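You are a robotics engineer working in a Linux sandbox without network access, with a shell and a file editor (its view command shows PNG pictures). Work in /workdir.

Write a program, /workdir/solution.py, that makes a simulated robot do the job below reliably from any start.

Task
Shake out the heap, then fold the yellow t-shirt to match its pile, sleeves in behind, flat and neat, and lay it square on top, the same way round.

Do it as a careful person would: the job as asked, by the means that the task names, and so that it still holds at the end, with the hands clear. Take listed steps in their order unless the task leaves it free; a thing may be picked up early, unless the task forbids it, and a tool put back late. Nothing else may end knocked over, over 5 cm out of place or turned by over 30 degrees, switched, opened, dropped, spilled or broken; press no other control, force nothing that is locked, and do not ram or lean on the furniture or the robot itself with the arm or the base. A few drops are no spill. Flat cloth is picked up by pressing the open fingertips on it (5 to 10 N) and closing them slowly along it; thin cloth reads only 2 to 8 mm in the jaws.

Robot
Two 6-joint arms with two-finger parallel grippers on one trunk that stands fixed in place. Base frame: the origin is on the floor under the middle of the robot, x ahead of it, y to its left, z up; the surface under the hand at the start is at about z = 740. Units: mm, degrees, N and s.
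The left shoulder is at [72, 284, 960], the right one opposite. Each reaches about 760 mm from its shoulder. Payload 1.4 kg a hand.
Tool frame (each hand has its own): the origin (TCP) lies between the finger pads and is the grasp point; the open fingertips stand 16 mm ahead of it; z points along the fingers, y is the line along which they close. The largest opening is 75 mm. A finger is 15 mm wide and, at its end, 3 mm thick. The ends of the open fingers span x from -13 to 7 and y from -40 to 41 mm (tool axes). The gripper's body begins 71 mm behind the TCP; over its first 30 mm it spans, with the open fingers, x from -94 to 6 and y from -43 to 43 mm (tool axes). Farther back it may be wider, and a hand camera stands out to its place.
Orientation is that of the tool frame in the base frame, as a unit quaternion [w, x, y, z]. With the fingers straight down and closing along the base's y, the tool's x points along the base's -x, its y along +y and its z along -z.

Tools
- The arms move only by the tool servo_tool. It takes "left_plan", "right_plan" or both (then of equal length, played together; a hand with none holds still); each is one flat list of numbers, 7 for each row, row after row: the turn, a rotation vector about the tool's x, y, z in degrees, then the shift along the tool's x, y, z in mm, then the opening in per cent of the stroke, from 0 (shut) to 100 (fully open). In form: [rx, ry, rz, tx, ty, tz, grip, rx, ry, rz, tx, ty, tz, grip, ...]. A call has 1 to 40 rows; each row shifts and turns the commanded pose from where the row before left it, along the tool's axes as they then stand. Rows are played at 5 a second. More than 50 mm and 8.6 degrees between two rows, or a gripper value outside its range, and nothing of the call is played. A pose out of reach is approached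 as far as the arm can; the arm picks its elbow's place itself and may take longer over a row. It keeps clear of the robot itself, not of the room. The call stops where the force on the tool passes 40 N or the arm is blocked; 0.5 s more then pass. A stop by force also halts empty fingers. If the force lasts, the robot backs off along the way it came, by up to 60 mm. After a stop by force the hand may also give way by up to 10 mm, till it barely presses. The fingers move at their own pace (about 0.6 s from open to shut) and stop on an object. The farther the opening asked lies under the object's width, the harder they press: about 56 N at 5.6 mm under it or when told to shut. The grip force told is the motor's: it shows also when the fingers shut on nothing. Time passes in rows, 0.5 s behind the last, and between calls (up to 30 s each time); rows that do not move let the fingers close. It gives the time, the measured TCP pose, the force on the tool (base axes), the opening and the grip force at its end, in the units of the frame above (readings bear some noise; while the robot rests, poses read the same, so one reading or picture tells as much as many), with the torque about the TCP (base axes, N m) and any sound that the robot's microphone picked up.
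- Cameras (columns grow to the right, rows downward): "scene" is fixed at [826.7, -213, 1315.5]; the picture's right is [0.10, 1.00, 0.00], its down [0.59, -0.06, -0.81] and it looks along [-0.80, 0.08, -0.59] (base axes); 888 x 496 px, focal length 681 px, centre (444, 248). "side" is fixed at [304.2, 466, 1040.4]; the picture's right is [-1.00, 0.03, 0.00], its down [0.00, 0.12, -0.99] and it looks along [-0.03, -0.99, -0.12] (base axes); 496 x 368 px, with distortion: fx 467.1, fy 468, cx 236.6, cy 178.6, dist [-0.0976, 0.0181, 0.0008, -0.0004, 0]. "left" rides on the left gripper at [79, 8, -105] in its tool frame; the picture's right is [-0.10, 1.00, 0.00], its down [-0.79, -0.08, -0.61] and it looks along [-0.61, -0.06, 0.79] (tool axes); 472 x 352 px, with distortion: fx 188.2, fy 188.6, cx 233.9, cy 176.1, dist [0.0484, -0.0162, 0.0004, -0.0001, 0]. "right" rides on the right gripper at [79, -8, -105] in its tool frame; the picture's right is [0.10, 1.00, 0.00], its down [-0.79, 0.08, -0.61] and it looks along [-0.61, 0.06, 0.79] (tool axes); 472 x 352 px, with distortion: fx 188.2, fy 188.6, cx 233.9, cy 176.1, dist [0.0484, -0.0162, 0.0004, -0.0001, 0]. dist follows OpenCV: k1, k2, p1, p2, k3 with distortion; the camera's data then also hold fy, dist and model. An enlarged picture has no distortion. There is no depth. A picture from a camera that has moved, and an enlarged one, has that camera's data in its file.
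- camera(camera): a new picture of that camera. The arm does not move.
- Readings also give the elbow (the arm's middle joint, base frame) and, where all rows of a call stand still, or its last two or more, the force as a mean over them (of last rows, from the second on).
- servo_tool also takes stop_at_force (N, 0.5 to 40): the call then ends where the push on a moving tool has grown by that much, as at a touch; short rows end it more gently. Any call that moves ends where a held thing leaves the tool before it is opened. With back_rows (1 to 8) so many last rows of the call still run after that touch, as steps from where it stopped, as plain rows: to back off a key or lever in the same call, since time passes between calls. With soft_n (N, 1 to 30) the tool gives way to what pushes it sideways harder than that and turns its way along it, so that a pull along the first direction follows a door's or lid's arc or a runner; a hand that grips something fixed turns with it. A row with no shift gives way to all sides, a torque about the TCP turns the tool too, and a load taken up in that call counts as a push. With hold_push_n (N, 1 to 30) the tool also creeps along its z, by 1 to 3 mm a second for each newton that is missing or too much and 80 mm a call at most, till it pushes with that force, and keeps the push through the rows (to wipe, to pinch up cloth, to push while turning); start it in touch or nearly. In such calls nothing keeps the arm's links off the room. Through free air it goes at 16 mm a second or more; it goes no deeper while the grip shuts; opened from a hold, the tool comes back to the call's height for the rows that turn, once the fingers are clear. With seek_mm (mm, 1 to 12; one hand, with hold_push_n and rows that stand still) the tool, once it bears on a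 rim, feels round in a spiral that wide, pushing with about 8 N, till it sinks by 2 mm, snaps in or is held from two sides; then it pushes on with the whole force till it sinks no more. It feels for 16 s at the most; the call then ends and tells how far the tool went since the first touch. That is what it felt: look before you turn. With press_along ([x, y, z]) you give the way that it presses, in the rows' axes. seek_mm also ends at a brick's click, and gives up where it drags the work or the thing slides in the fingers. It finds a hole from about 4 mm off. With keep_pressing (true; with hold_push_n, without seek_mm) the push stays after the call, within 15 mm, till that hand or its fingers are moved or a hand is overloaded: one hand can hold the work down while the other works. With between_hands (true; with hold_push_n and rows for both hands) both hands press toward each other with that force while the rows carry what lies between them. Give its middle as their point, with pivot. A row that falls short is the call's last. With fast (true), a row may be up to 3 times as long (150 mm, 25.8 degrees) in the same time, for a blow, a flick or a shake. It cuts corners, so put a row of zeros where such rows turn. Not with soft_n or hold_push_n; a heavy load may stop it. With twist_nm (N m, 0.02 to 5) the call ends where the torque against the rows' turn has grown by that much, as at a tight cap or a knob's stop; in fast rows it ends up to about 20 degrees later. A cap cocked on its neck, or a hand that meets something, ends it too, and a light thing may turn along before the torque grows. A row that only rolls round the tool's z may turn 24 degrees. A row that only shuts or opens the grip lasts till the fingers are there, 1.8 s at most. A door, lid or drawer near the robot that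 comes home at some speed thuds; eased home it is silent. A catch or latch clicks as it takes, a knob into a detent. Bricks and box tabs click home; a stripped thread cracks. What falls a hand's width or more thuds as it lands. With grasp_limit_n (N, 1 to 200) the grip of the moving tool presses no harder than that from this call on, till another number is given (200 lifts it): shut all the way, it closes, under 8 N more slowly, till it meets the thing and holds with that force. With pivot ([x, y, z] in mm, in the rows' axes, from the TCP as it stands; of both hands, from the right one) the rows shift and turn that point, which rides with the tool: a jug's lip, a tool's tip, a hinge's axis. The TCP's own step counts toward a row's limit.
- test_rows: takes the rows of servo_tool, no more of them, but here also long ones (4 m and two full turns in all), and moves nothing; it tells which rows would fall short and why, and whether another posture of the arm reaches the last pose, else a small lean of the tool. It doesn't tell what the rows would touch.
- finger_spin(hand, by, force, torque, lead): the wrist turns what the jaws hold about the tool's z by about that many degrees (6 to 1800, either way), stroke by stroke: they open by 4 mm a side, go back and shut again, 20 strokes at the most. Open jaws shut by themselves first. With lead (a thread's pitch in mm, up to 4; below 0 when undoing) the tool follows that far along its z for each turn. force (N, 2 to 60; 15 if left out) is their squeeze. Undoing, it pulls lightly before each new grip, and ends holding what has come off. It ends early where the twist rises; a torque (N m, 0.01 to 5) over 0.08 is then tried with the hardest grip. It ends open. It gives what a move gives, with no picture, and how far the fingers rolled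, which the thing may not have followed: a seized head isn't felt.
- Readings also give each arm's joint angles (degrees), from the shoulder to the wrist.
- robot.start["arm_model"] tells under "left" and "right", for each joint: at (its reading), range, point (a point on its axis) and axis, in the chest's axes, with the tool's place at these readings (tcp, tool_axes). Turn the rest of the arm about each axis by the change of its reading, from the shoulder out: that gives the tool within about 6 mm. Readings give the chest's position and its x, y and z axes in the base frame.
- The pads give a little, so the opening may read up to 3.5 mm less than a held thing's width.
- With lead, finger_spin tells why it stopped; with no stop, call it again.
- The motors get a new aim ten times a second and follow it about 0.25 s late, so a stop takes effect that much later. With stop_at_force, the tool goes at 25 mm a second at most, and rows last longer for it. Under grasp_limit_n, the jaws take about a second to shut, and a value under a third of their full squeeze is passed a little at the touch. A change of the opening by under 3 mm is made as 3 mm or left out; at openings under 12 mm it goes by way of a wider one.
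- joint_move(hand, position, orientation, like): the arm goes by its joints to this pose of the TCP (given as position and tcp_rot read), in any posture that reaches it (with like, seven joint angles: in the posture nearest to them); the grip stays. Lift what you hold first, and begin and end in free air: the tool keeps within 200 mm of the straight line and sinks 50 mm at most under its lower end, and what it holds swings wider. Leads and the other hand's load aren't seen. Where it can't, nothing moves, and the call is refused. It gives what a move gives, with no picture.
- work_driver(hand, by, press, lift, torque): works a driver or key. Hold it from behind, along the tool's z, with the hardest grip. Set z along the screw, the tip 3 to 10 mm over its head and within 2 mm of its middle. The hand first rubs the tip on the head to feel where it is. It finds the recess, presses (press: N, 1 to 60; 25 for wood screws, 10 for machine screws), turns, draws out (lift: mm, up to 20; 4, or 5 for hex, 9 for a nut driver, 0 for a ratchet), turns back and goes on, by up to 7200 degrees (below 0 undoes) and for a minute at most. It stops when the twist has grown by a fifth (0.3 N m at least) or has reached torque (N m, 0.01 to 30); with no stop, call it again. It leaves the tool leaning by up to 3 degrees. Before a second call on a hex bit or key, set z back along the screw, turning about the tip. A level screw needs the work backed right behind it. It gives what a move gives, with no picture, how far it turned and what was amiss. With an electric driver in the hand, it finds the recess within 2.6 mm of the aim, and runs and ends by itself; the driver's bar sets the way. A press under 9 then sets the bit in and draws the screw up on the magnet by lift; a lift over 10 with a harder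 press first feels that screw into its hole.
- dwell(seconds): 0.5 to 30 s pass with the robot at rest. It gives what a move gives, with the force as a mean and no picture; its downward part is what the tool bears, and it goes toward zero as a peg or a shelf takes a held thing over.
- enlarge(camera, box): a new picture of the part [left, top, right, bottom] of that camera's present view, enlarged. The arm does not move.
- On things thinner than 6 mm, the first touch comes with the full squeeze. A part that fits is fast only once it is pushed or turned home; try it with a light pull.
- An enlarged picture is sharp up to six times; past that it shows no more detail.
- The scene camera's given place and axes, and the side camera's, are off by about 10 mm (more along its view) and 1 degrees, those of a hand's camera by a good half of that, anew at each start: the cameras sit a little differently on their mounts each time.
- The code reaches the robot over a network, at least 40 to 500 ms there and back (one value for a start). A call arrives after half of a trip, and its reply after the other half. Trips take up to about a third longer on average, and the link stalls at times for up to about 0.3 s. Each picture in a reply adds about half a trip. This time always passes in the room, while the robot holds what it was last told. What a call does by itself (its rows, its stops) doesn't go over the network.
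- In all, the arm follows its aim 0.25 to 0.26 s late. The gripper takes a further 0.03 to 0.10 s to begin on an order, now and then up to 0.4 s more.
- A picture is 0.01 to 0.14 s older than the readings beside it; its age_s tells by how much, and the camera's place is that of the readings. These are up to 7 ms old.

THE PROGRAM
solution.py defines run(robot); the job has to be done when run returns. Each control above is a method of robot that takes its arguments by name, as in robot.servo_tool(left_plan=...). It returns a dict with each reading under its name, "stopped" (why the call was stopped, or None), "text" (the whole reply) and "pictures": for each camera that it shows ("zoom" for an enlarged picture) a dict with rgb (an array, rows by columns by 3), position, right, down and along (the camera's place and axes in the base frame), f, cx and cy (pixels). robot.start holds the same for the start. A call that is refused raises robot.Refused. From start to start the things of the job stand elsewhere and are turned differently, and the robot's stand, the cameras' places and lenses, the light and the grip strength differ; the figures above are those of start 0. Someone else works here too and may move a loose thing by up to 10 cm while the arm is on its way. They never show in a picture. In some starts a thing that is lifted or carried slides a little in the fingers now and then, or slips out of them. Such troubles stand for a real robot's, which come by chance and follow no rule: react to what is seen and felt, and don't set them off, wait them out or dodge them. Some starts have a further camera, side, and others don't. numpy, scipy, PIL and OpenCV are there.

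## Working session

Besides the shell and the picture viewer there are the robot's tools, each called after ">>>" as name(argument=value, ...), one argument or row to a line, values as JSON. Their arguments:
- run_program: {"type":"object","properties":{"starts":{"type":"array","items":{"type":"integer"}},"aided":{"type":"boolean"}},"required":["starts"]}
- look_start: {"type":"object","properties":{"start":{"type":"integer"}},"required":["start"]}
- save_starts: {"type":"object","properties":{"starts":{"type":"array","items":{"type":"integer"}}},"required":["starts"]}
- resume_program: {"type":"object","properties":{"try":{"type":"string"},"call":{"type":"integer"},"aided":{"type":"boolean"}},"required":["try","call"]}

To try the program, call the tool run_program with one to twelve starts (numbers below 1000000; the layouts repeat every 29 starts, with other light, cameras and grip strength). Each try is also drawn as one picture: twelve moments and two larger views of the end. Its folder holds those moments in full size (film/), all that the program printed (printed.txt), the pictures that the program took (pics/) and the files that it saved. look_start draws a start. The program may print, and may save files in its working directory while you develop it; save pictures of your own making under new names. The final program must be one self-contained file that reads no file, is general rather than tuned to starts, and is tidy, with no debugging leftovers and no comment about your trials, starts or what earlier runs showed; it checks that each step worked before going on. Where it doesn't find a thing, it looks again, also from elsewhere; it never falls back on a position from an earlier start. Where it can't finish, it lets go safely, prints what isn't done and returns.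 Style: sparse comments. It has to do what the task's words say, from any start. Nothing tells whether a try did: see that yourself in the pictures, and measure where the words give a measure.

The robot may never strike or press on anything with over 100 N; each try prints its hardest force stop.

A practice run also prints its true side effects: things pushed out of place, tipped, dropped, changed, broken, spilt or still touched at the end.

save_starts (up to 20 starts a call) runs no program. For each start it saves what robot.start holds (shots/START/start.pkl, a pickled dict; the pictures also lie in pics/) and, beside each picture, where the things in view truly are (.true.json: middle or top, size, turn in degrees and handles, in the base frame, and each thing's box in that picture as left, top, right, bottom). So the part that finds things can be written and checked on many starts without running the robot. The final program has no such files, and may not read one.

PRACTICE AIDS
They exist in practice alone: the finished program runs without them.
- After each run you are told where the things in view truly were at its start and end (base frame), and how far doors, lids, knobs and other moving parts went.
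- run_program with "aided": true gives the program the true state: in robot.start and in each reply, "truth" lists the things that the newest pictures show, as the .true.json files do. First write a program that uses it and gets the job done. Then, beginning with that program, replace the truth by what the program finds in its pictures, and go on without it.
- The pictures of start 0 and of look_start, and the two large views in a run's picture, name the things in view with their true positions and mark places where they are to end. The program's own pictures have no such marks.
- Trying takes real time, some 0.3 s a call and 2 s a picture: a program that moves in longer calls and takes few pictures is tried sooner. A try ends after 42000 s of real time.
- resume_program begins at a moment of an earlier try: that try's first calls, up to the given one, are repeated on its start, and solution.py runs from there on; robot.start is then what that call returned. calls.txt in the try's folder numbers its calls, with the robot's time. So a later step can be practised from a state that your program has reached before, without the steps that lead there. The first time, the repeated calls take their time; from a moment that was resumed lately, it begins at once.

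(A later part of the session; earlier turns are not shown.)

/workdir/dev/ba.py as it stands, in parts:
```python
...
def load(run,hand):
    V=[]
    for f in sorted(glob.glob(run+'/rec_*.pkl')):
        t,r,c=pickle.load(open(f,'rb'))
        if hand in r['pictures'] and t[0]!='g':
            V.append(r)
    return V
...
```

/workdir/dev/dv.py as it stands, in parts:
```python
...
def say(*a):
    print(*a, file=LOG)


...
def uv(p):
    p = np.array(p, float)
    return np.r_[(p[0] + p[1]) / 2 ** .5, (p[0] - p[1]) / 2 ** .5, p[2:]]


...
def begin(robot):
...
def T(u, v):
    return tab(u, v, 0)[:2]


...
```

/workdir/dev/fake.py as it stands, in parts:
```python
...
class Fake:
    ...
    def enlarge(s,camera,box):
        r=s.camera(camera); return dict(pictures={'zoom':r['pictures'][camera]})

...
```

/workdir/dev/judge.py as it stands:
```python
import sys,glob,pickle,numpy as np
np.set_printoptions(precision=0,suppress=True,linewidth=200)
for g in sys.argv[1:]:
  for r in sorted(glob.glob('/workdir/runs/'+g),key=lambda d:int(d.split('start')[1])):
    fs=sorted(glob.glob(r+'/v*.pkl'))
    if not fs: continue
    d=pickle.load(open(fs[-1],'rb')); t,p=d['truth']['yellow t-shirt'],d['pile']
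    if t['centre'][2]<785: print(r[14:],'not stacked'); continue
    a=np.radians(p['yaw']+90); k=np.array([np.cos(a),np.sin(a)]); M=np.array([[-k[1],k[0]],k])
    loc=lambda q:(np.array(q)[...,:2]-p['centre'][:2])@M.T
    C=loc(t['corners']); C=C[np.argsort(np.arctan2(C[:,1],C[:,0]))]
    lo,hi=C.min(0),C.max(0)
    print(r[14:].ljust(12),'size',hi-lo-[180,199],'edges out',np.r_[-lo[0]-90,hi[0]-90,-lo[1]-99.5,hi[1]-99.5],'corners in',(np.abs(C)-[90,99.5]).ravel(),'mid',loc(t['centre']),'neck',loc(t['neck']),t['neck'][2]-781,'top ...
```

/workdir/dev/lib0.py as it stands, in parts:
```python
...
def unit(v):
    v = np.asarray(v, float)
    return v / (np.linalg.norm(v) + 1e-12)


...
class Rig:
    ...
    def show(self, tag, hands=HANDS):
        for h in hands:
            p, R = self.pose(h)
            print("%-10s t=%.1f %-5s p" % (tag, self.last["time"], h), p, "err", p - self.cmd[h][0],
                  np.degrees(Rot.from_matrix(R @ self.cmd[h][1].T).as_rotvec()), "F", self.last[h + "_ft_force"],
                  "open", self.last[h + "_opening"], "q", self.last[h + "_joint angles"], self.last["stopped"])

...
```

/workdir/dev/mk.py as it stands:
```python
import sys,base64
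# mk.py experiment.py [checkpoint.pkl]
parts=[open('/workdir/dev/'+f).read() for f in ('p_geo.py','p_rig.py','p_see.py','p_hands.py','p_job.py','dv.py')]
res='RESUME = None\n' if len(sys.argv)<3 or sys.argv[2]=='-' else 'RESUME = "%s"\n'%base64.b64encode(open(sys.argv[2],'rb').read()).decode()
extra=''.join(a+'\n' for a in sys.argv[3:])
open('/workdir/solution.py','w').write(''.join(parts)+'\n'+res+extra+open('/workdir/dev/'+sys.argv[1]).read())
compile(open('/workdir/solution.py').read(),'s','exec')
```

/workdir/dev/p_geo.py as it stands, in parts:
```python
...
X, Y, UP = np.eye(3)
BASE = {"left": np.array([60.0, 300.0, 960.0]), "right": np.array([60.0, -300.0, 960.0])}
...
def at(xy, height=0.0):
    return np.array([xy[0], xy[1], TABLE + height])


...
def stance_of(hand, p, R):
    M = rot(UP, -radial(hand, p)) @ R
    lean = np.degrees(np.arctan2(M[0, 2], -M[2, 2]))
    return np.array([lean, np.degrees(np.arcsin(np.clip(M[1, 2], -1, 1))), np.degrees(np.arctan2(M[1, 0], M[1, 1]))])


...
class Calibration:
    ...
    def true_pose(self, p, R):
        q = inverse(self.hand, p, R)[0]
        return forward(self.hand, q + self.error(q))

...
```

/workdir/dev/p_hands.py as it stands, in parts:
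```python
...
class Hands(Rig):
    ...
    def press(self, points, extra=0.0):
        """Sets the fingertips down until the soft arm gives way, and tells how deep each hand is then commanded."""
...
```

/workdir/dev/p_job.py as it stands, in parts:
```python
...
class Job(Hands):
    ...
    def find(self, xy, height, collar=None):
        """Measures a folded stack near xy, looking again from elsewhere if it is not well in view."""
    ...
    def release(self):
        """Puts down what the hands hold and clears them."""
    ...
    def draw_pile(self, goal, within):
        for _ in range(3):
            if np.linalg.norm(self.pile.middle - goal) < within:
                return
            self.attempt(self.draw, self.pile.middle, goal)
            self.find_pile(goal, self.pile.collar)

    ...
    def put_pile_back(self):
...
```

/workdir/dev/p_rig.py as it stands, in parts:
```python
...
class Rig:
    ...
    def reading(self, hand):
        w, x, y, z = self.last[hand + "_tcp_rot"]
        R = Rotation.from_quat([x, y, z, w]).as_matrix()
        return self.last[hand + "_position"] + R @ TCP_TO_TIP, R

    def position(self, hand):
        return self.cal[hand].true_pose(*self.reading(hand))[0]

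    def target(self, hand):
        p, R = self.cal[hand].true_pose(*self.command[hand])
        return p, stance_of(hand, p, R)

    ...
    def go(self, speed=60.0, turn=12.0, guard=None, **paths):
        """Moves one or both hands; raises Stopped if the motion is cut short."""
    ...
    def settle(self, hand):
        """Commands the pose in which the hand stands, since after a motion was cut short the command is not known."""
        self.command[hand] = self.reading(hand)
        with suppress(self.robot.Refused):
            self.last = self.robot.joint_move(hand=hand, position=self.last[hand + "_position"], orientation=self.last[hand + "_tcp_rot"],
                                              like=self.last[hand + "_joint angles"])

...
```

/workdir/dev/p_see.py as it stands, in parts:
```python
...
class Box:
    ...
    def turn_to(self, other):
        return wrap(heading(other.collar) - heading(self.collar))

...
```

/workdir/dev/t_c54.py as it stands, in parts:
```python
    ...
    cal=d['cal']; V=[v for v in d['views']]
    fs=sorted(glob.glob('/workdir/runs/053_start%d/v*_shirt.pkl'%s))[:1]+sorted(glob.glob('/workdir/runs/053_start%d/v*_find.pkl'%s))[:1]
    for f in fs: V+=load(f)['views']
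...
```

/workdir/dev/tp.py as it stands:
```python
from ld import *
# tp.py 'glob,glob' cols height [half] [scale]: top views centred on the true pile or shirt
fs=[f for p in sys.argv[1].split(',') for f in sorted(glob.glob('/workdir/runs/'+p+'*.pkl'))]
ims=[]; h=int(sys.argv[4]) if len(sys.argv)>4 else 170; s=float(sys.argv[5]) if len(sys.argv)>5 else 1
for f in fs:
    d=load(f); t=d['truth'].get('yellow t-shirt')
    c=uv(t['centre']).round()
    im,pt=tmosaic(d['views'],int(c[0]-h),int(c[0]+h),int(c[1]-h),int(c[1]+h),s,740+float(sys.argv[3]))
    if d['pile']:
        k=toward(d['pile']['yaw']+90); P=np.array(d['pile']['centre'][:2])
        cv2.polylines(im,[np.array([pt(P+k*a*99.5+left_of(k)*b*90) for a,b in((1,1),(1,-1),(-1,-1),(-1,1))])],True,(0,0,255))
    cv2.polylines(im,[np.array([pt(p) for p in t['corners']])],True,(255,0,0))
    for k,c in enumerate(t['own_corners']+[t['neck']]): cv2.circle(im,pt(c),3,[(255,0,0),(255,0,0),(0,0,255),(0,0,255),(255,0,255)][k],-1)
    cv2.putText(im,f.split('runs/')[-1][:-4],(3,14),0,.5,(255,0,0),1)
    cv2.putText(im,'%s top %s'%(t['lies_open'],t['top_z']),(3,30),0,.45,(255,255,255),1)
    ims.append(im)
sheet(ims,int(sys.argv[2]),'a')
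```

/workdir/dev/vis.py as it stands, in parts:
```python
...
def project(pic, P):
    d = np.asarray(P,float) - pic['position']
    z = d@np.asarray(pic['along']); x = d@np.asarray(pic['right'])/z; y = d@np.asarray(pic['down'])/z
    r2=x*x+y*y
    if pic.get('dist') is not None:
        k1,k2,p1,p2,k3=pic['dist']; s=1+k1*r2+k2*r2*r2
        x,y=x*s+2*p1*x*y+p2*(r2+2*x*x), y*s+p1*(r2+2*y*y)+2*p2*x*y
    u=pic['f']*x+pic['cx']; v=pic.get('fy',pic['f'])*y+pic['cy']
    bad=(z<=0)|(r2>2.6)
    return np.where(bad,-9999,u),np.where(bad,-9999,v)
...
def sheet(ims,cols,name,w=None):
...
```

```bash
cd /workdir/dev; cut -c1-150 ../runs/068_start50/log.txt; python3 judge.py '06[78]_start50'
```

```text
== find #360 t=491 real 1343 top 819.0 open 0.27 (318, 516, 158) (327, 520, 159)
    box [308. 520.] theta 162 [166. 187.] fill 0.95
    push [  1 -54  90] [375. 576.] 114.6
behind   #362 t=495.6 r uv [228. 428. 747.] err [-0.  2.  0.] F [-0. -0.  0.] open 0.0 st [ 32. -19. -90.]
pushed   #363 t=502.9 r uv [273. 579. 745.] err [-3.  0. -1.] F [-1. -2.  0.] open 0.0 st [ 43.   4. -90.]
== find #368 t=508 real 1392 top 819.0 open 0.27 (380, 558, 112) (384, 549, 113)
    box [374. 565.] theta 117 [172. 182.] fill 0.96
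    push [  0 -54  30] [368. 595.] 100.91
behind   #370 t=512.8 r uv [379. 422. 752.] err [5. 1. 5.] F [ 1. -1.  0.] open 0.0 st [ 44. -19. -90.]
pushed   #371 t=516.6 r uv [337. 469. 742.] err [ 18. -12.   1.] F [ 1. -2.  2.] open 0.0 st [ 41. -23. -90.]
== find #376 t=522 real 1418 top 819.0 open 0.27 (380, 582, 99) (383, 574, 101)
    box [374. 585.] theta 105 [172. 188.] fill 0.95
    push [ 0 -9 90] [360. 673.] 96.79
behind   #378 t=526.5 r uv [388. 455. 748.] err [-0.  0.  1.] F [ 0. -0.  0.] open 0.0 st [ 47. -15. -90.]
pushed   #379 t=531.9 r uv [356. 568. 746.] err [ 2. -1.  1.] F [ 0. -0.  0.] open 0.0 st [ 49. -12. -90.]
== find #384 t=537 real 1454 top 819.0 open 0.27 (376, 675, 93) (378, 668, 95)
    box [369. 673.] theta 97 [173. 199.] fill 0.91
END 543.3 home [329. 653.] pile [369. 673.] -6.264133453369141 [160. 190.] [173. 199.]
068_start50  size [-31.   5.] edges out [-23.  -8.  -5.  10.] corners in [-23.  -5.  -8. -28. -15.  10. -34.   6.] mid [ 2. -1.] neck [-18.  80.] 8.0 top 38.0 0.27
067_start50  size [-9.  4.] edges out [-2. -7. -6.  9.] corners in [-24.  -6.  -7. -27. -13.   9.  -2. -37.] mid [ 4. -1.] neck [-16.  80.] 8.0 top 38.0 0.27
```

```bash
cd /workdir/dev; cat > e69.py <<'E'


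def run(robot):
    g, _ = begin(robot)
    g.level += 32
    g.put_pile_back()
    g.draw_pile(g.home.middle - 30 * g.along, 20)
    g.draw_pile(g.pile.middle + 60 * g.into, 20)
    g.release()
    say("END", g.robot.t, "home", uv(g.home.middle), "pile", uv(g.pile.middle), g.home.turn_to(g.pile), g.home.size, g.pile.size)
E
python3 mk.py e69.py ../runs/067_start50/c356.pkl
```

```text
(no output)
```

>>> resume_program(
  try="067_start50",
  call=356,
  aided=true,
)

```text
start 50: the program ran to its end; ended at 579 s after 59 calls; force stops 0; side effects: tee pile was pushed out of place; picture: runs/069_start50/film.png
truly, at the start (base frame, mm): yellow t-shirt middle [365.0, -349.0, 773.0], its own corners (two of the hem, then the upper outer ends) [[290.0, -295.0, 750.0], [330.0, -369.0, 741.0], [375.0, -452.0, 745.0], [397.0, -259.0, 741.0]], the middle of its top edge [453.0, -380.0, 745.0], 21% lying open; steel pot middle [163.0, -573.0, 768.0], turned 135.0 degrees
truly, at the end (base frame, mm): yellow t-shirt middle [716.0, -283.0, 793.0], its own corners (two of the hem, then the upper outer ends) [[775.0, -322.0, 789.0], [726.0, -337.0, 786.0], [766.0, -280.0, 803.0], [704.0, -289.0, 786.0]], the middle of its top edge [730.0, -368.0, 791.0], 28% lying open; door middle [440.0, 440.0, 999.0], turned to 0.0 degrees (shut 0.0, open 100.0); steel pot middle [163.0, -573.0, 768.0], turned 135.0 degrees; door lever middle [644.0, 236.0, 1021.0], turned to -0.0 degrees (shut 0.0, open 40.0)
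truly, parts that move: door turns from 0 (shut) to 100 (open) degrees: 0 at the start, 0 to 0 on the way, 0 at the end; door lever turns from 0 (shut) to 40 (open) degrees: -0 at the start, -0 to -0 on the way, -0 at the end
```

```bash
cd /workdir/dev; tail -16 ../runs/069_start50/log.txt | cut -c1-150; python3 judge.py '069_start50'; python3 tp.py "$(ls ../runs/069_start50/v*.pkl | tail -4 | sed 's/.*runs\///; s/_find.pkl//' | paste -sd,)" 4 65 150 0.8
```

```text
pushed   #379 t=531.5 r uv [372. 566. 746.] err [ 3. -2.  2.] F [-1. -1.  1.] open 0.0 st [ 50. -11. -90.]
== find #384 t=537 real 114 top 819.0 open 0.27 (366, 675, 103) (370, 667, 104)
    box [361. 675.] theta 108 [174. 193.] fill 0.93
on pile  #386 t=541.5 r uv [355. 671. 790.] err [12. 11. 32.] F [0. 0. 2.] open 0.0 st [58. -0. 90.]
drawn    #388 t=543.9 r uv [293. 648. 788.] err [18. 12. 30.] F [2. 2. 2.] open 0.0 st [58. -0. 90.]
== find #393 t=549 real 169 top 820.0 open 0.28 (315, 656, 104) (319, 648, 105)
    box [317. 664.] theta 109 [185. 201.] fill 0.94
on pile  #395 t=553.8 r uv [317. 665. 787.] err [18. 16. 47.] F [-0. -2.  5.] open 0.0 st [58. -0. 90.]
drawn    #397 t=555.6 r uv [300. 654. 788.] err [22. 20. 47.] F [2. 1. 3.] open 0.0 st [58. -0. 90.]
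== find #402 t=561 real 230 top 820.0 open 0.28 (303, 649, 104) (306, 641, 106)
    box [305. 658.] theta 109 [186. 203.] fill 0.94
on pile  #404 t=565.8 r uv [306. 661. 787.] err [19. 18. 49.] F [-2. -1.  5.] open 0.0 st [58. -0. 90.]
drawn    #406 t=568.0 r uv [307. 721. 788.] err [26.  7. 49.] F [ 1. -2.  4.] open 0.0 st [58. -0. 90.]
== find #411 t=573 real 300 top 820.0 open 0.28 (308, 707, 106) (313, 699, 107)
    box [308. 716.] theta 109 [184. 209.] fill 0.94
END 579.2 home [329. 653.] pile [308. 716.] -18.398408889770508 [160. 190.] [184. 209.]
069_start50  size [-2.  3.] edges out [ 10. -11.  -6.   9.] corners in [-21.  -6. -11. -28. -13.   9.  10. -39.] mid [-2. -0.] neck [-31.  81.] 10.0 top 39.0 0.28
```

View /workdir/v/a.jpg

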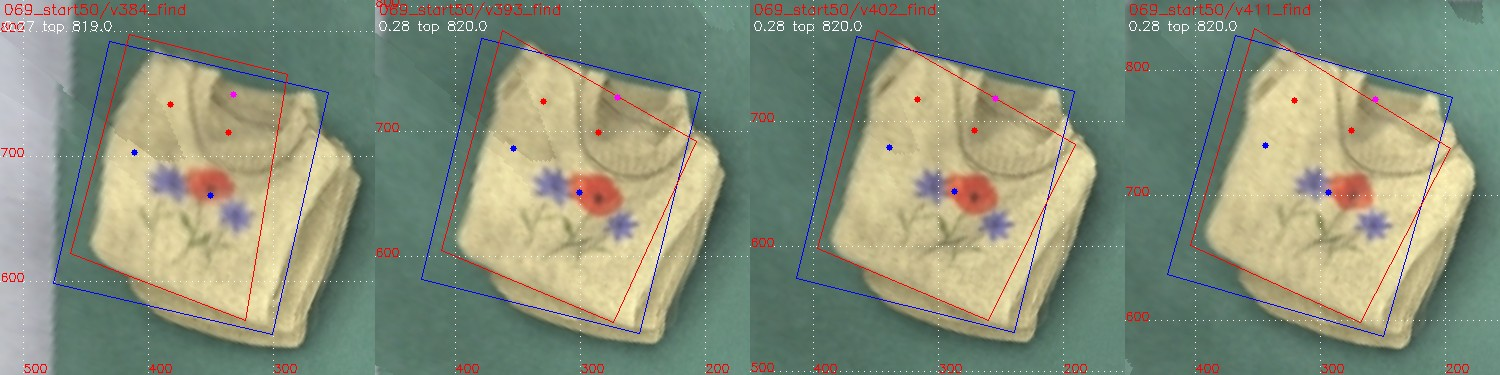

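```bash
cd /workdir/dev; cat stage.py; python3 tp.py $(python3 stage.py '067_start*' 'held at \[:0') 4 28 125 0.65; ls ../runs/067_start38/film
```

```text
# stage.py 'TRYGLOB' marker offset [kind]: names of the view files that many looks before (<=0) or after (>0) the first log line with the marker
import sys,glob,re
out=[]
for d in sorted(glob.glob('/workdir/runs/'+sys.argv[1]),key=lambda d:int(d.split('start')[1])):
    L=open(d+'/log.txt').read().split('\n')
    for spec in sys.argv[2:]:
        mark,off=spec.rsplit(':',1); off=int(off)
        ks=[i for i,l in enumerate(L) if re.search(mark,l)]
        if not ks: continue
        vs=[(i,re.match(r'== (\w+) #(\d+)',l)) for i,l in enumerate(L) if l.startswith('== ')]
        c=[m for i,m in vs if i>ks[0]][off-1:off] if off>0 else [m for i,m in vs if i<ks[0]][::-1][-off:1-off]
        out+=['%s/v%03d'%(d.split('/')[-1],int(m.group(2))) for m in c]
print(','.join(out))
00_0s.png
01_23s.png
02_41s.png
03_78s.png
04_101s.png
05_120s.png
06_153s.png
07_181s.png
08_226s.png
09_283s.png
10_331s.png
11_406s.png
```

View /workdir/v/a.jpg

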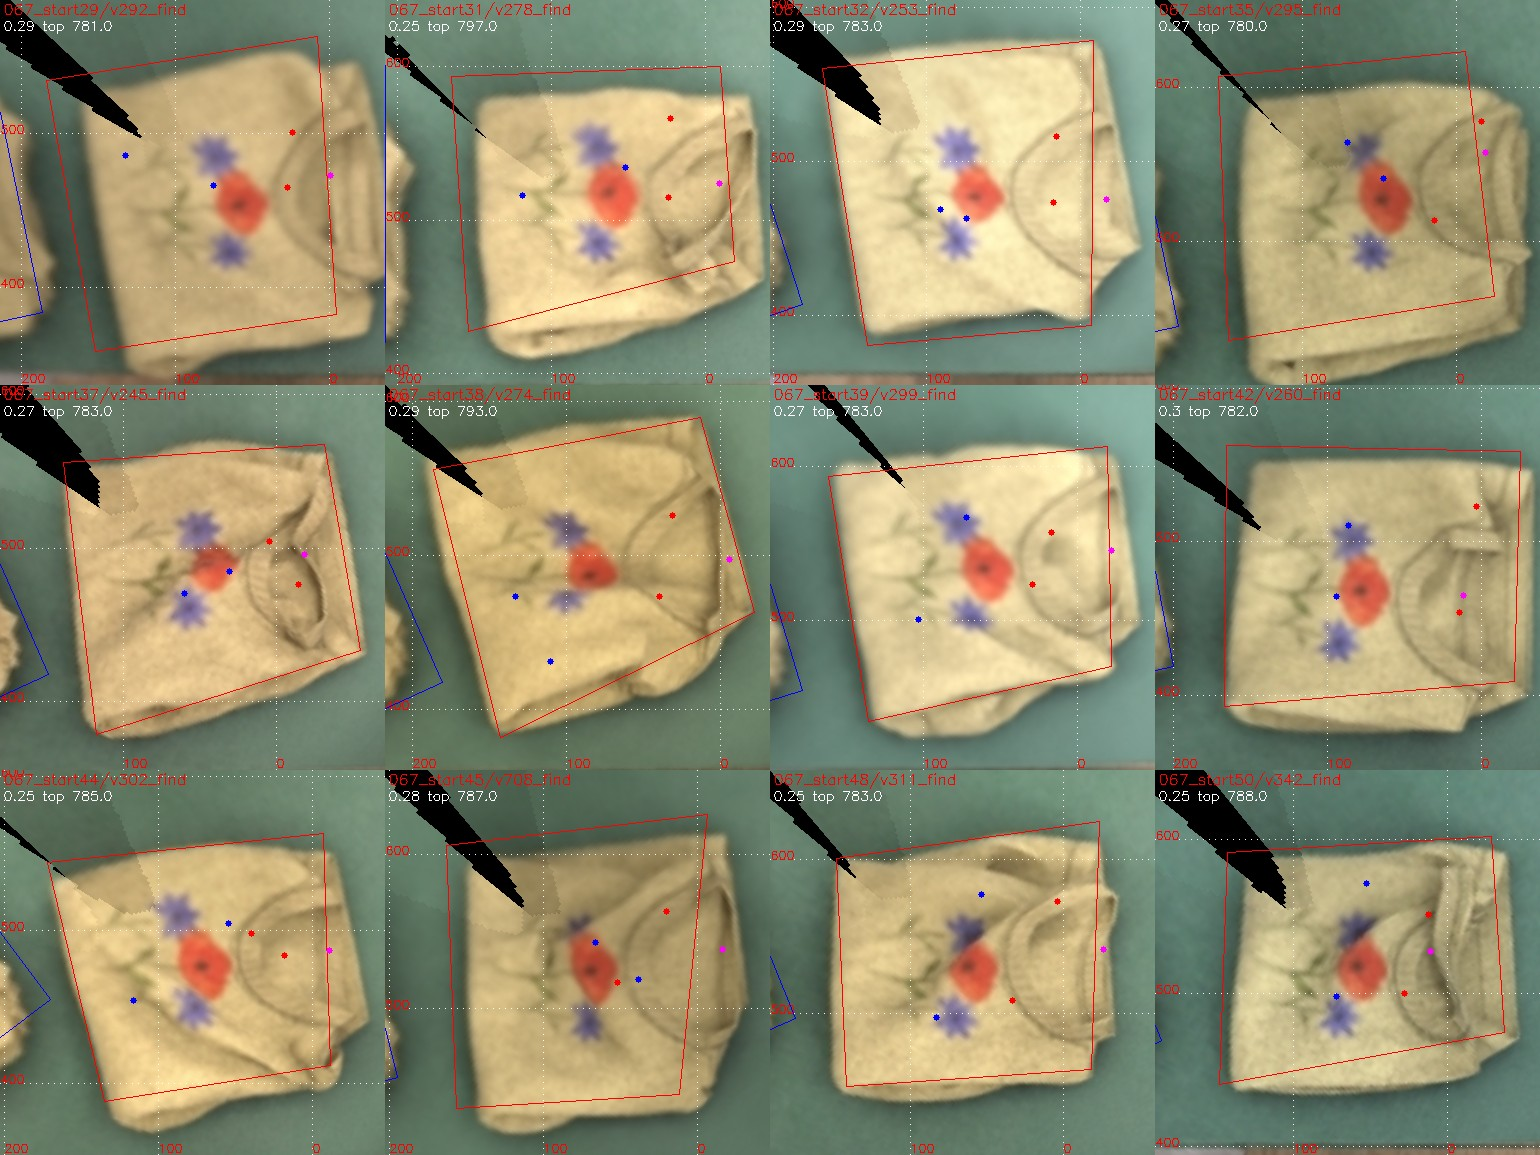

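```bash
cd /workdir/dev; cat sn.py; ls ../runs/067_start38/pics/*scene.png; python3 - <<'E'
import glob,cv2,numpy as np,json,pickle
from vis import sheet
ims=[]
for r in sorted(glob.glob('/workdir/runs/067_*')):
    f=sorted(glob.glob(r+'/film/*.png'))[-1]; im=cv2.imread(f)[...,::-1]
    c=json.load(open(sorted(glob.glob(r+'/pics/*scene.json'))[0]))
    t=pickle.load(open(sorted(glob.glob(r+'/v*.pkl'))[-1],'rb'))['truth']['yellow t-shirt']
    if not ims: print(im.shape,c)
    d=np.array(t['centre'])-[0,0,10]-c['position']; s=im.shape[1]/888
    x,y=[int(s*(c[k]+c['f']*(d@c[a])/(d@c['along']))) for k,a in(('cx','right'),('cy','down'))]
    w,h=int(125*s),int(90*s); im=cv2.copyMakeBorder(im,h,h,w,w,0)
    ims.append(cv2.resize(im[y:y+2*h,x:x+2*w],(400,288),interpolation=cv2.INTER_CUBIC)); cv2.putText(ims[-1],r[-2:],(3,14),0,.5,(255,0,0),1)
sheet(ims,4,'a')
E
```

```text
import sys,glob,cv2,numpy as np
# sn.py 'glob,glob' cols x0 y0 x1 y1 scale
fs=[f for p in sys.argv[1].split(',') for f in sorted(glob.glob('/workdir/runs/'+p)) if '000_' not in f]
x0,y0,x1,y1=map(int,sys.argv[3:7]); s=float(sys.argv[7]); c=int(sys.argv[2])
ims=[]
for f in fs:
    im=cv2.resize(cv2.imread(f)[y0:y1,x0:x1],None,fx=s,fy=s,interpolation=cv2.INTER_CUBIC)
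    cv2.putText(im,f.split('runs/')[1].replace('/pics','').replace('.png',''),(2,14),0,.5,(0,0,255),1); ims.append(im)
while len(ims)%c: ims.append(ims[0]*0)
cv2.imwrite('/workdir/v/b.jpg',np.vstack([np.hstack(ims[i:i+c]) for i in range(0,len(ims),c)]),[1,88])
print(len(fs))
../runs/067_start38/pics/000_scene.png
../runs/067_start38/pics/318_scene.png
(400, 640, 3) {'position': [837.3, -87.6, 1276.9], 'right': [-0.1759, 0.9844, 0.0], 'down': [0.5386, 0.0963, -0.837], 'along': [-0.824, -0.1473, -0.5471], 'f': 681.4, 'cx': 444.0, 'cy': 248.0, 'age_s': 0.119}Traceback (most recent call last):
  File "<stdin>", line 12, in <module>
cv2.error: OpenCV(4.12.0) /io/opencv/modules/imgproc/src/resize.cpp:4208: error: (-215:Assertion failed) !ssize.empty() in function 'resize'
```

```bash
cd /workdir/dev; sed -i "s/im,pt=tmosaic(d\['views'\],/im,pt=tmosaic(d['views'][int(os.environ['ONE']):][:1] if 'ONE' in os.environ else d['views'],/" tp.py; ONE=1 python3 tp.py $(python3 stage.py '067_start*' 'held at \[:1') 4 68 135 0.7
```

```text
(no output)
```

View /workdir/v/a.jpg

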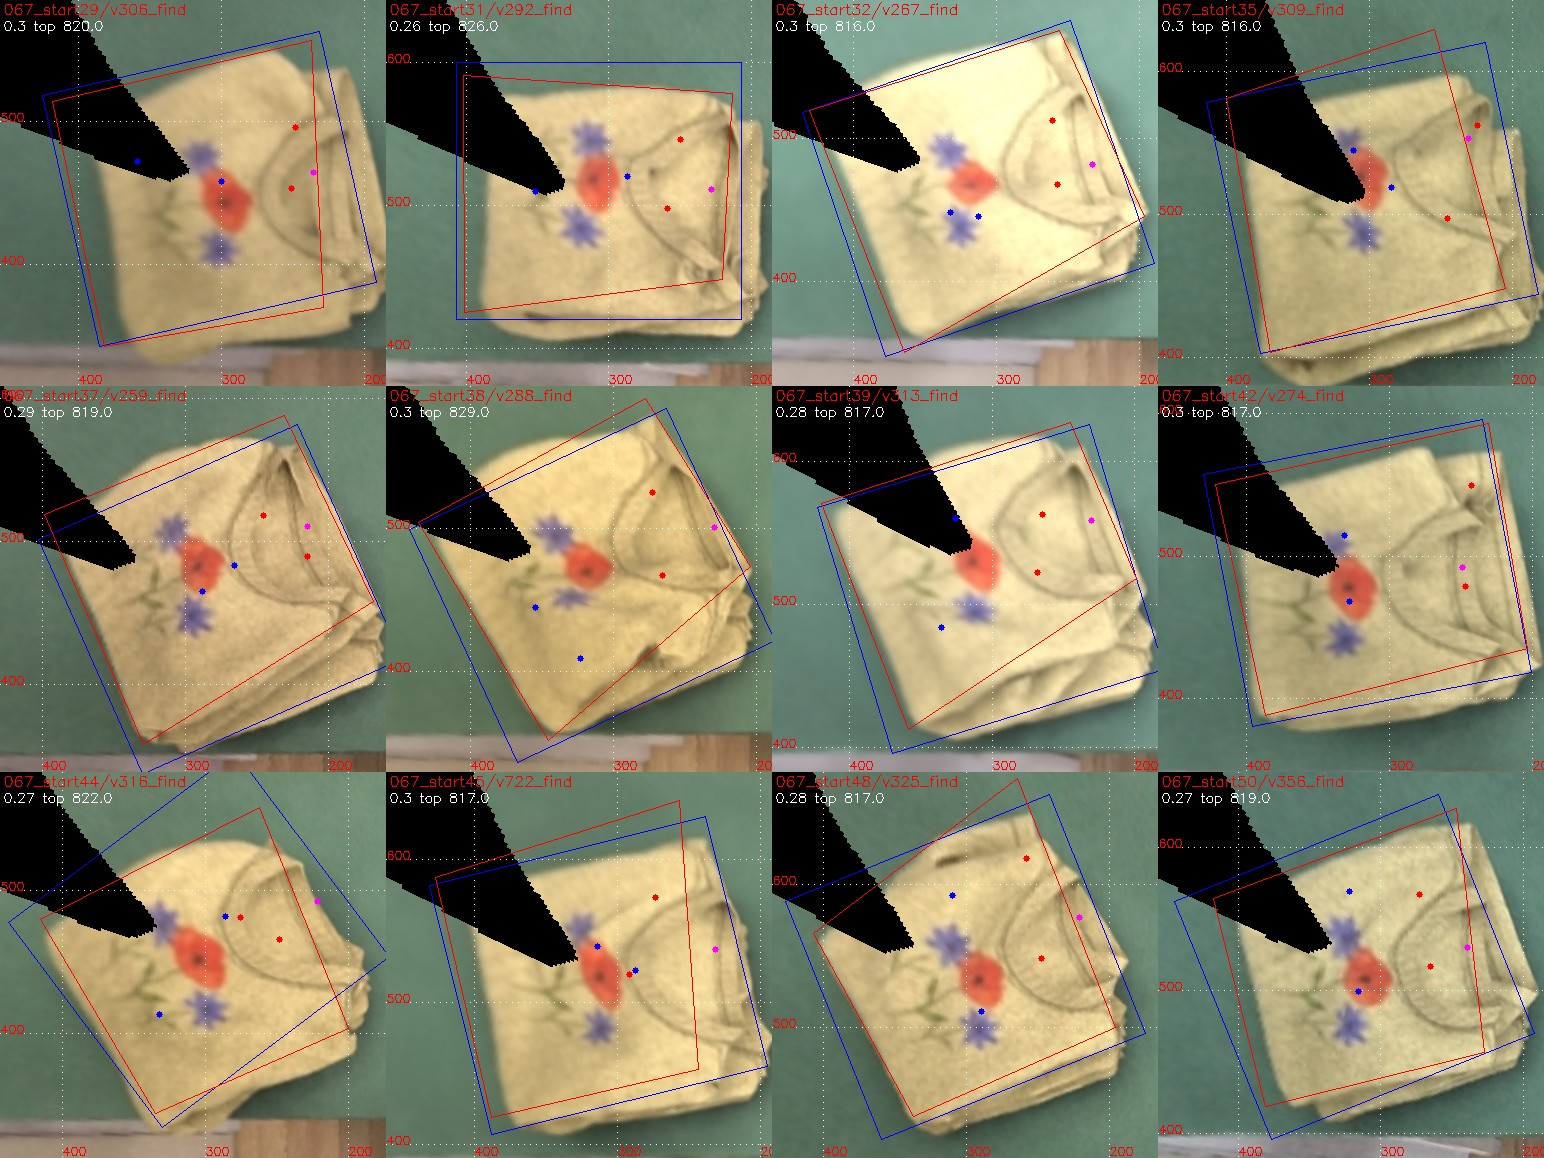

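```bash
cd /workdir/dev; cat > shear2.py <<'E'
import re,glob,sys,numpy as np
for g in sys.argv[1:]:
  for d in sorted(glob.glob('/workdir/runs/'+g)):
    out=[]; act=''
    for l in open(d+'/log.txt'):
        if l.startswith('    push '): act+='P'+','.join(l.split('[')[1].split(']')[0].split())
        elif l.startswith('drawn'): act+='D'
        elif l.startswith('    held at ['): act+='STACK'
        elif l.startswith('== find') and (act or not out):
            t=np.array(re.findall(r'\((\d+), (\d+), (\d+)\)',l),float)
            if len(t)==2: out.append('%s:%.0f/%.0f'%(act,np.linalg.norm((t[0]-t[1])[:2]),t[0,2]-t[1,2])); act=''
    print(d[-2:],' '.join(out))
E
python3 shear2.py '067_*'
```

```text
29 :9/-2 D:7/-2 P1,54,135:9/-1 P2,54,30:9/-1 D:12/0 STACK:11/0 P1,-9,150:17/0 P1,45,30:13/0 P1,-54,75:10/1
31 :9/-3 P1,-9,75:6/-2 D:8/-3 P1,54,135:10/-1 P2,54,45:7/-1 D:6/-1 STACK:6/-1 P1,-54,135:11/-1 P1,-54,75:10/-1 P0,-36,30:9/-1
32 :7/-2 D:7/-2 P1,54,135:10/-1 P2,54,45:9/-1 P2,54,30:9/-1 D:9/0 STACK:8/-1 P1,-36,225:7/-1
35 :11/-3 D:8/-3 P1,54,135:9/-2 P2,45,30:9/-2 D:9/-2 STACK:9/-2 P1,-9,120:10/-1 P1,-54,90:7/-1
37 :11/-3 D:11/-2 P0,45,45:7/-3 P1,54,135:9/-1 D:40/-1 D:39/-1 STACK:39/-1 P1,-54,75:29/-16 P1,-27,165:20/-16
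38 :12/-2 D:9/-3 P1,54,90:8/-2 D:10/-1 STACK:9/-1 P1,-9,120:14/-1 P1,54,60:11/-1 P1,-54,45:14/-1
39 :10/-3 P1,9,45:8/-2 D:8/-3 P1,54,135:9/-1 P2,45,45:8/-2 P2,54,30:10/-1 D:9/-1 STACK:9/-1 P1,-54,120:8/-1 P0,-27,30:7/0
42 :9/-2 D:7/-2 P1,54,135:8/-2 P2,54,45:9/-2 P2,54,30:9/-2 D:9/-1 STACK:9/-1 P1,-9,90:9/-2 P1,-45,120:7/-1 P0,-27,30:9/-2
44 :10/-2 D:10/-3 P1,54,180:13/-2 P1,18,30:11/-2 D:12/-2 STACK:11/-2 P1,-54,105:7/-3 P0,-27,120:7/-3 P0,-45,60:7/-3 P0,-54,30:10/-2
45 :10/-3 D:8/-3 P1,54,165:8/-1 P1,54,120:12/-2 P2,54,60:8/-1 P2,54,30:8/-2 P2,54,30:9/-1 D:9/-2 STACK:9/-2 P1,-54,135:5/-1 P0,-9,135:7/-1
48 :10/-2 P1,27,45:8/-3 D:11/-3 P1,54,150:11/0 P1,18,30:8/-1 P1,9,45:8/0 D:6/0 STACK:6/0 P1,-45,90:9/0 P1,-54,30:7/0 P0,-36,30:5/0 P0,-9,90:5/0
50 :7/-2 P1,0,105:8/-2 D:7/-3 P1,54,135:8/-2 P2,54,30:9/-1 D:9/-2 STACK:10/-1 P1,-54,90:16/-6 P1,-54,45:11/-5 P0,-54,30:9/-5 P0,0,60:9/-5
```

```bash
cd /workdir/runs; awk '/halved/{f=1} f' 067_start37/log.txt | cut -c1-150; grep -h -E "on pile|drawn" 067_start{29,31,32,35,38,39}/log.txt | cut -c1-100
```

```text
halved   #177 t=223.6 l uv [  6. 429. 770.] err [ 4.  6. 10.] F [ 0. -0.  0.] open 1.8 st [48. -0. -0.]
halved   #177 t=223.6 r uv [ 21. 552. 763.] err [ 0. -4.  3.] F [-0. -0.  1.] open 3.2 st [ 16.   8. -13.]
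== shirt #186 t=232 real 1317 top 783.0 open 0.27
== find #190 t=236 real 1321 top 783.0 open 0.27 (508, 531, 78) (515, 523, 81)
    box [ 48. 482.] theta 170 [180. 188.] fill 0.92
== find #194 t=239 real 1324 top 783.0 open 0.27 (508, 531, 78) (515, 523, 81)
    box [504. 524.] theta 78 [160. 190.] fill 0.94
on pile  #196 t=243.4 r uv [489. 517. 775.] err [22.  7. 53.] F [-3. -0.  4.] open 0.0 st [58. -0. 90.]
drawn    #198 t=247.2 r uv [313. 454. 771.] err [27. 15. 49.] F [2. 1. 4.] open 0.0 st [58. -0. 90.]
== find #203 t=253 real 1341 top 783.0 open 0.27 (334, 470, 79) (341, 462, 81)
    box [331. 465.] theta 79 [161. 191.] fill 0.95
    push [ 0 45 45] [327. 509.] 98.26
behind   #205 t=257.0 r uv [349. 327. 749.] err [-1. -2.  2.] F [-2. -0.  1.] open 0.0 st [ 41. -22. -90.]
pushed   #206 t=261.4 r uv [386. 412. 747.] err [-1. -3.  3.] F [-1.  0.  2.] open 0.0 st [ 45. -17. -90.]
== find #211 t=267 real 1354 top 783.0 open 0.27 (330, 513, 97) (334, 507, 100)
    box [328. 509.] theta 96 [161. 190.] fill 0.94
    push [  1  54 135] [410. 606.] 166.56
behind   #213 t=271.1 r uv [216. 444. 746.] err [-5.  0. -1.] F [-1.  1.  2.] open 0.0 st [ 33.   8. -90.]
pushed   #214 t=281.6 r uv [447. 504. 750.] err [-0. -3.  4.] F [-1. -0.  1.] open 0.0 st [ 55.  -4. -90.]
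== find #219 t=287 real 1378 top 783.0 open 0.27 (425, 599, 160) (433, 602, 161)
    box [425. 598.] theta 160 [161. 178.] fill 0.97
on pile  #221 t=291.7 r uv [425. 597. 776.] err [20. 11. 52.] F [1. 1. 4.] open 0.0 st [58. -0. 90.]
drawn    #223 t=295.8 r uv [275. 454. 736.] err [-2.  9. 12.] F [-7. -1.  4.] open 0.0 st [58. -0. 90.]
== find #228 t=301 real 1414 top 783.0 open 0.27 (398, 582, 160) (433, 602, 161)
    box [404. 584.] theta 162 [152. 178.] fill 0.98
== find #232 t=304 real 1417 top 783.0 open 0.27 (398, 582, 160) (433, 602, 161)
    box [406. 585.] theta 159 [160. 181.] fill 0.97
on pile  #234 t=308.9 r uv [404. 583. 774.] err [20. 10. 48.] F [-1. -1.  6.] open 0.0 st [58. -0. 90.]
drawn    #236 t=312.7 r uv [283. 457. 774.] err [24. 25. 48.] F [0. 3. 6.] open 0.0 st [58. -0. 90.]
== find #241 t=318 real 1433 top 783.0 open 0.27 (276, 460, 156) (312, 476, 157)
    box [286. 464.] theta 157 [172. 190.] fill 0.96
== find #245 t=322 real 1436 top 783.0 open 0.27 (276, 460, 156) (312, 476, 157)
    box [ 48. 482.] theta 171 [181. 188.] fill 0.92
    aim left [ 2. -2.] 0.98 [-0.  1.  6.]
    aim right [10. -6.] 0.93 [-0. -1.  3.]
pressed  #249 t=327.3 l uv [121. 408. 753.] err [-3. 18. 29.] F [-0. -0.  7.] open 40.0 st [ 28.   8. -31.]
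pressed  #249 t=327.3 r uv [133. 537. 748.] err [-1. -1. 17.] F [-1. -2.  4.] open 43.6 st [-12.   9.  47.]
closed   #250 t=328.8 l uv [102. 422. 756.] err [-2. 26. 35.] F [0. 2. 8.] open 7.9 st [ 28.   8. -31.]
closed   #250 t=328.8 r uv [120. 535. 748.] err [ 7. -3. 20.] F [ 0. -1.  6.] open 6.5 st [-12.   9.  47.]
pinched  #251 t=329.6 l uv [106. 410. 766.] err [2. 3. 7.] F [ 1. -4.  0.] open 7.9 st [ 28.   8. -31.]
pinched  #251 t=329.6 r uv [115. 533. 753.] err [-1. -7. -5.] F [-0. -1.  1.] open 6.5 st [-12.   9.  47.]
    held at [-69. -72.] [ 55. -59.]
laid     #252 t=333.9 l uv [327. 377. 802.] err [-2.  4.  8.] F [0. 0. 0.] open 7.9 st [ 46.  -0. -24.]
laid     #252 t=333.9 r uv [364. 503. 794.] err [-4.  3.  0.] F [-1.  1.  3.] open 6.5 st [24. 12. 53.]
== find #259 t=341 real 1704 top 819.0 open 0.29 (276, 460, 156) (312, 476, 157)
    box [283. 476.] theta 158 [196. 190.] fill 0.95
    push [  1 -54  75] [339. 524.] 119.29
behind   #261 t=345.0 r uv [188. 390. 748.] err [-4. -0.  1.] F [-1. -0.  1.] open 0.0 st [ 32. -18. -90.]
pushed   #262 t=351.6 r uv [234. 527. 744.] err [-5. -1. -0.] F [-1. -0.  0.] open 0.0 st [ 36.   2. -90.]
== find #267 t=357 real 1825 top 818.0 open 0.29 (333, 510, 118) (345, 484, 134)
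    box [344. 517.] theta 120 [217. 189.] fill 0.90
    push [  1 -27 165] [505. 530.] 77.12
behind   #269 t=361.1 r uv [229. 483. 748.] err [-3. -1.  1.] F [-1. -1. -0.] open 0.0 st [36. -0. 90.]
pushed   #270 t=370.5 r uv [425. 580. 749.] err [-3.  3.  4.] F [-3. -0.  1.] open 0.0 st [56.  2. 90.]
== find #275 t=376 real 2005 top 818.0 open 0.29 (513, 531, 60) (505, 513, 76)
    box [519. 511.] theta 72 [216. 204.] fill 0.87
END 381.3 home [504. 524.] pile [519. 511.] 6.3401947021484375 [160. 191.] [216. 204.]
on pile  #256 t=358.8 r uv [433. 628. 776.] err [18. 10. 55.] F [ 0. -1.  4.] open 0.0 st [58. -0. 9
drawn    #258 t=363.3 r uv [314. 439. 773.] err [25. 23. 53.] F [1. 2. 6.] open 0.0 st [58. -0. 90.]
on pile  #281 t=409.1 r uv [488. 523. 778.] err [20.  6. 55.] F [1. 1. 5.] open 0.0 st [58. -0. 90.]
drawn    #283 t=413.6 r uv [288. 449. 780.] err [30. 16. 59.] F [4. 1. 7.] open 0.0 st [58. -0. 90.]
on pile  #242 t=309.4 r uv [435. 612. 775.] err [18.  9. 54.] F [-2. -0.  4.] open 0.0 st [58. -0. 9
drawn    #244 t=312.7 r uv [343. 501. 773.] err [20. 23. 53.] F [2. 2. 5.] open 0.0 st [58. -0. 90.]
on pile  #267 t=356.3 r uv [479. 539. 776.] err [19.  6. 54.] F [1. 0. 3.] open 0.0 st [58. -0. 90.]
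drawn    #269 t=360.7 r uv [262. 479. 772.] err [27. 12. 51.] F [2. 1. 5.] open 0.0 st [58. -0. 90.]
on pile  #209 t=292.0 r uv [478. 536. 774.] err [20.  7. 51.] F [ 1. -0.  3.] open 0.0 st [58. -0. 9
drawn    #211 t=296.1 r uv [318. 456. 770.] err [29. 14. 47.] F [ 2. -0.  4.] open 0.0 st [58. -0. 9
on pile  #242 t=357.7 r uv [477. 543. 773.] err [21.  8. 51.] F [-1.  1.  4.] open 0.0 st [58. -0. 9
drawn    #244 t=362.2 r uv [275. 452. 769.] err [28. 16. 47.] F [2. 1. 4.] open 0.0 st [58. -0. 90.]
on pile  #259 t=348.8 r uv [417. 654. 779.] err [17. 11. 59.] F [-0.  0.  2.] open 0.0 st [58.  0. 9
drawn    #261 t=352.7 r uv [334. 495. 775.] err [19. 27. 56.] F [1. 2. 4.] open 0.0 st [58.  0. 90.]
on pile  #284 t=397.2 r uv [461. 578. 780.] err [19.  8. 55.] F [-1.  0.  3.] open 0.0 st [58.  0. 9
drawn    #286 t=401.6 r uv [272. 481. 774.] err [23. 15. 50.] F [3. 1. 4.] open 0.0 st [58.  0. 90.]
on pile  #246 t=293.6 r uv [442. 621. 773.] err [21. 10. 50.] F [-2. -2.  5.] open 0.0 st [58. -0. 9
drawn    #248 t=297.8 r uv [329. 442. 768.] err [28. 24. 45.] F [2. 4. 4.] open 0.0 st [58. -0. 90.]
on pile  #263 t=324.2 r uv [433. 539. 773.] err [21. 10. 49.] F [-1. -0.  7.] open 0.0 st [58. -0. 9
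drawn    #265 t=327.4 r uv [319. 460. 774.] err [29. 18. 50.] F [2. 0. 6.] open 0.0 st [58. -0. 90.]
on pile  #255 t=369.7 r uv [427. 590. 777.] err [22. 12. 54.] F [1. 0. 3.] open 0.0 st [58. -0. 90.]
drawn    #257 t=372.9 r uv [343. 516. 774.] err [22. 26. 52.] F [1. 2. 4.] open 0.0 st [58. -0. 90.]
on pile  #288 t=436.1 r uv [464. 571. 777.] err [20.  9. 53.] F [ 1. -0.  3.] open 0.0 st [58. -0. 9
drawn    #290 t=440.7 r uv [262. 490. 773.] err [26. 18. 49.] F [2. 2. 4.] open 0.0 st [58. -0. 90.]
```

```bash
cd /workdir/dev; python3 - <<'E'
import pickle,numpy as np
for n in (219,228,241):
    d=pickle.load(open('/workdir/runs/067_start37/v%d_find.pkl'%n,'rb')); p=d['pile']; c=p['centre']; print(p,(c[0]+c[1])/2**.5,(c[0]-c[1])/2**.5)
E
python3 shear2.py '06[3456]_*' | cut -c1-200; grep -H -A1 "on pile" ../runs/0[56]*/log.txt | grep drawn | awk '{ if ($8+0<765) print }' | cut -c1-150; cat ../runs/0[56]*/log.txt | grep -c drawn
```

```text
{'name': 'folded yellow t-shirt', 'centre': [724.0, -123.0, 770.0], 'size': [180.0, 199.0, 20.0], 'yaw': 155.0, 'tilt': 0, 'foot_top_z': [760.0, 781.0]} 424.971175493115 598.9194436650057
{'name': 'folded yellow t-shirt', 'centre': [693.0, -130.0, 770.0], 'size': [180.0, 199.0, 20.0], 'yaw': 155.0, 'tilt': 0, 'foot_top_z': [760.0, 781.0]} 398.10111780802623 581.9488809165285
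{'name': 'folded yellow t-shirt', 'centre': [520.0, -130.0, 770.0], 'size': [180.0, 199.0, 20.0], 'yaw': 159.0, 'tilt': 0, 'foot_top_z': [760.0, 781.0]} 275.7716446627535 459.61940777125585
t8 :11/-3
11 :8/-3 D:8/-2 P1,54,135:10/-3 D:9/-2 STACK:9/-2 P1,-45,75:9/-2 P1,27,90:9/-2 P1,45,60:8/-2 P0,-45,75:8/-2 P0,-45,75:8/-2 P0,-45,75:8/-2
12 :7/-3 D:7/-3 P0,36,30:7/-3 P0,36,30:7/-3 P0,36,30:7/-3 P0,36,30:7/-3 P0,36,45:7/-3 P0,36,45:7/-3 D:6/-3 STACK:6/-3 STACK:6/-3 STACK:6/-3 P1,45,75:8/-2 P1,-18,135:16/-3
13 :9/-2 D:8/-3 P0,27,30:8/-3 P0,27,30:8/-3 P1,54,135:8/-3 P1,54,135:8/-2 P2,54,30:9/-2 P2,45,30:9/-2 D:11/-1 STACK:11/-1 P1,-9,120:11/-1 P1,0,75:11/-1 P1,-9,120:11/-1 P1,-9,120:11/-1 P1,0,75:11/-1 P1
14 :10/-3 D:9/-2 P0,54,30:8/-3 P1,54,135:9/-1 P2,45,30:9/-2 D:12/-2 STACK:12/-2 P1,-36,210:9/-1
16 :10/-3
17 :10/-3 D:11/-4 P1,45,135:11/-3 D:11/-2 STACK:11/-2 P2,0,75:11/-3 P1,-36,120:11/-3 P1,-36,135:11/-3 P1,-36,135:11/-3 P1,-36,135:11/-3 P1,-36,135:11/-3
19 :10/-2 P1,27,30:10/-2 D:10/-3 D:7/-4 P1,54,150:8/-2 P2,54,30:7/-1 P1,9,30:7/-2 D:6/-2 STACK:6/-2 P1,-54,90:8/-1 P0,-54,30:4/-1 P0,-9,90:8/-1 P1,-54,30:5/-1
26 :10/-2 D:11/-2 P1,54,150:11/-2 P1,54,150:10/-1 P2,54,30:10/-1 P2,54,30:10/-1 D:9/-1 STACK:9/-1 P1,-27,90:10/-1 P1,-18,45:14/-1 P1,-54,90:9/-1
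28 :8/-2 D:8/-2 P1,54,135:8/-2 P1,54,135:9/-2 P1,54,135:11/-2 P1,54,90:11/-2 P1,54,90:11/-2 P2,45,30:9/-2 D:12/-1 STACK:12/-1 P2,-36,75:10/-3 P1,-54,150:10/-3 P0,-27,90:10/-3 P0,-27,90:10/-3 P0,-9,75:
t4 :9/-3
t5 :7/-2 D:7/-2 P1,54,135:7/-2 P1,54,135:7/-2 P1,54,135:7/-2 P1,54,135:8/-1 P2,54,45:9/-2 P2,54,30:11/-1 D:10/-2 STACK:29/-5 P2,-36,60:29/-5 P2,-36,60:19/-5 P1,-54,90:19/-5 P1,-54,90:27/-5
t7 :11/-3 D:10/-2 P1,45,135:10/-2 P1,54,105:10/-3 D:10/-3 STACK:11/-3 P1,-27,135:11/-2 P1,0,90:11/-2
t0 
t1 :8/-2 D:8/-3 P1,54,135:9/-2 P2,45,45:9/-1 P2,54,30:9/-2 D:9/-2 STACK:9/-2 P1,-36,105:11/-2 P1,18,60:10/-1 P1,-27,90:7/-1
11 :8/-3 D:9/-2 P1,54,135:9/-2 D:11/-2 STACK:11/-2 P1,-36,105:11/-1 P1,-9,135:8/-2
12 :7/-3 D:8/-3 P0,36,30:9/-3 P1,54,135:9/-3 D:11/-2 STACK:10/-2 P2,-27,30:10/-3 P1,-45,165:9/-2
13 :9/-2
16 :10/-3
17 :10/-3 D:10/-3 P1,54,120:9/-2 D:11/-2 STACK:11/-2 P2,9,75:11/-2 P1,-45,120:11/-2
t2 :9/-3 P1,-9,75:7/-3
20 :9/-3
21 :7/-2 P1,0,105:8/-3
28 :8/-2 D:8/-3 P1,54,135:9/-2 P2,54,30:10/-2 D:11/-1 STACK:11/-1 P2,0,90:11/-1 P1,-54,150:19/-11
t4 :9/-3 D:11/-3 P0,45,75:10/-2 P1,54,135:13/-1 P1,36,30:9/0 P2,45,30:10/-1 D:9/0 STACK:9/0 P1,-54,150:6/-2 P0,-18,120:7/-2
t5 :7/-2 D:7/-3 P1,54,135:8/-1 P2,54,60:8/-2 P2,54,30:9/-1 P2,54,30:9/-1 P2,54,30:9/-2 D:8/-1 STACK:8/-1 P2,-27,90:11/-1 P2,0,45:13/-1 P1,-54,75:8/0
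../runs/053_start0/log.txt-drawn    #250 t=322.9 r uv [151. 401. 740.] err [10.  9.  9.] F [ 2.  1. -0.] open 0.0 st [32. -0. 90.]
../runs/053_start3/log.txt-drawn    #203 t=260.3 r uv [201. 439. 735.] err [-2. -4.  4.] F [-3. -1.  4.] open 0.0 st [58. -0. 90.]
../runs/058_start21/log.txt-drawn    #252 t=339.5 r uv [236. 500. 737.] err [ 2.  2. 13.] F [-6. -2.  5.] open 0.0 st [58. -0. 90.]
../runs/064_start19/log.txt-drawn    #270 t=397.0 r uv [335. 501. 740.] err [ 1. 16. 18.] F [-7.  0.  5.] open 0.0 st [58.  0. 90.]
../runs/067_start37/log.txt-drawn    #223 t=295.8 r uv [275. 454. 736.] err [-2.  9. 12.] F [-7. -1.  4.] open 0.0 st [58. -0. 90.]
112
```

```bash
cd /workdir/dev; cat > e70.py <<'E'


def run(robot):
    g, _ = begin(robot)
    g.last = robot.start; g.robot.n = 219; g.level = 41
    for h in BASE: g.settle(h)
    start, goal = T(425, 598), T(276, 458)
    p, way = at(start + AHEAD * unit(goal - start), g.level), np.r_[goal - start, 0]
    g.go(right=[(p + 80 * UP, (LEAN, 0, 90), 0), (p + 20 * UP, None, None)])
    g.press({"right": p}, EXTRA)
    def tell(tag):
        show(g, tag); say("     read", stance_of("right", *g.cal["right"].true_pose(*g.reading("right"))), g.last["right_ft_torque"])
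    tell("on pile")
    g.robot.enlarge(camera="scene", box=[250, 150, 650, 450])
    g.go(speed=16, right=[(g.target("right")[0] + way, None, None)])
    tell("drawn")
    g.go(right=[(g.position("right") + 120 * UP, (30, 0, 45), 100)])
    g.find(goal, 41)
E
ls ../runs/067_start37/c*; python3 mk.py e70.py ../runs/067_start37/c186.pkl AHEAD=5 EXTRA=34 LEAN=58
```

```text
../runs/067_start37/c053.pkl
../runs/067_start37/c078.pkl
../runs/067_start37/c101.pkl
../runs/067_start37/c116.pkl
../runs/067_start37/c130.pkl
../runs/067_start37/c142.pkl
../runs/067_start37/c156.pkl
../runs/067_start37/c170.pkl
../runs/067_start37/c186.pkl
../runs/067_start37/c241.pkl
../runs/067_start37/c259.pkl
../runs/067_start37/calls.txt
```

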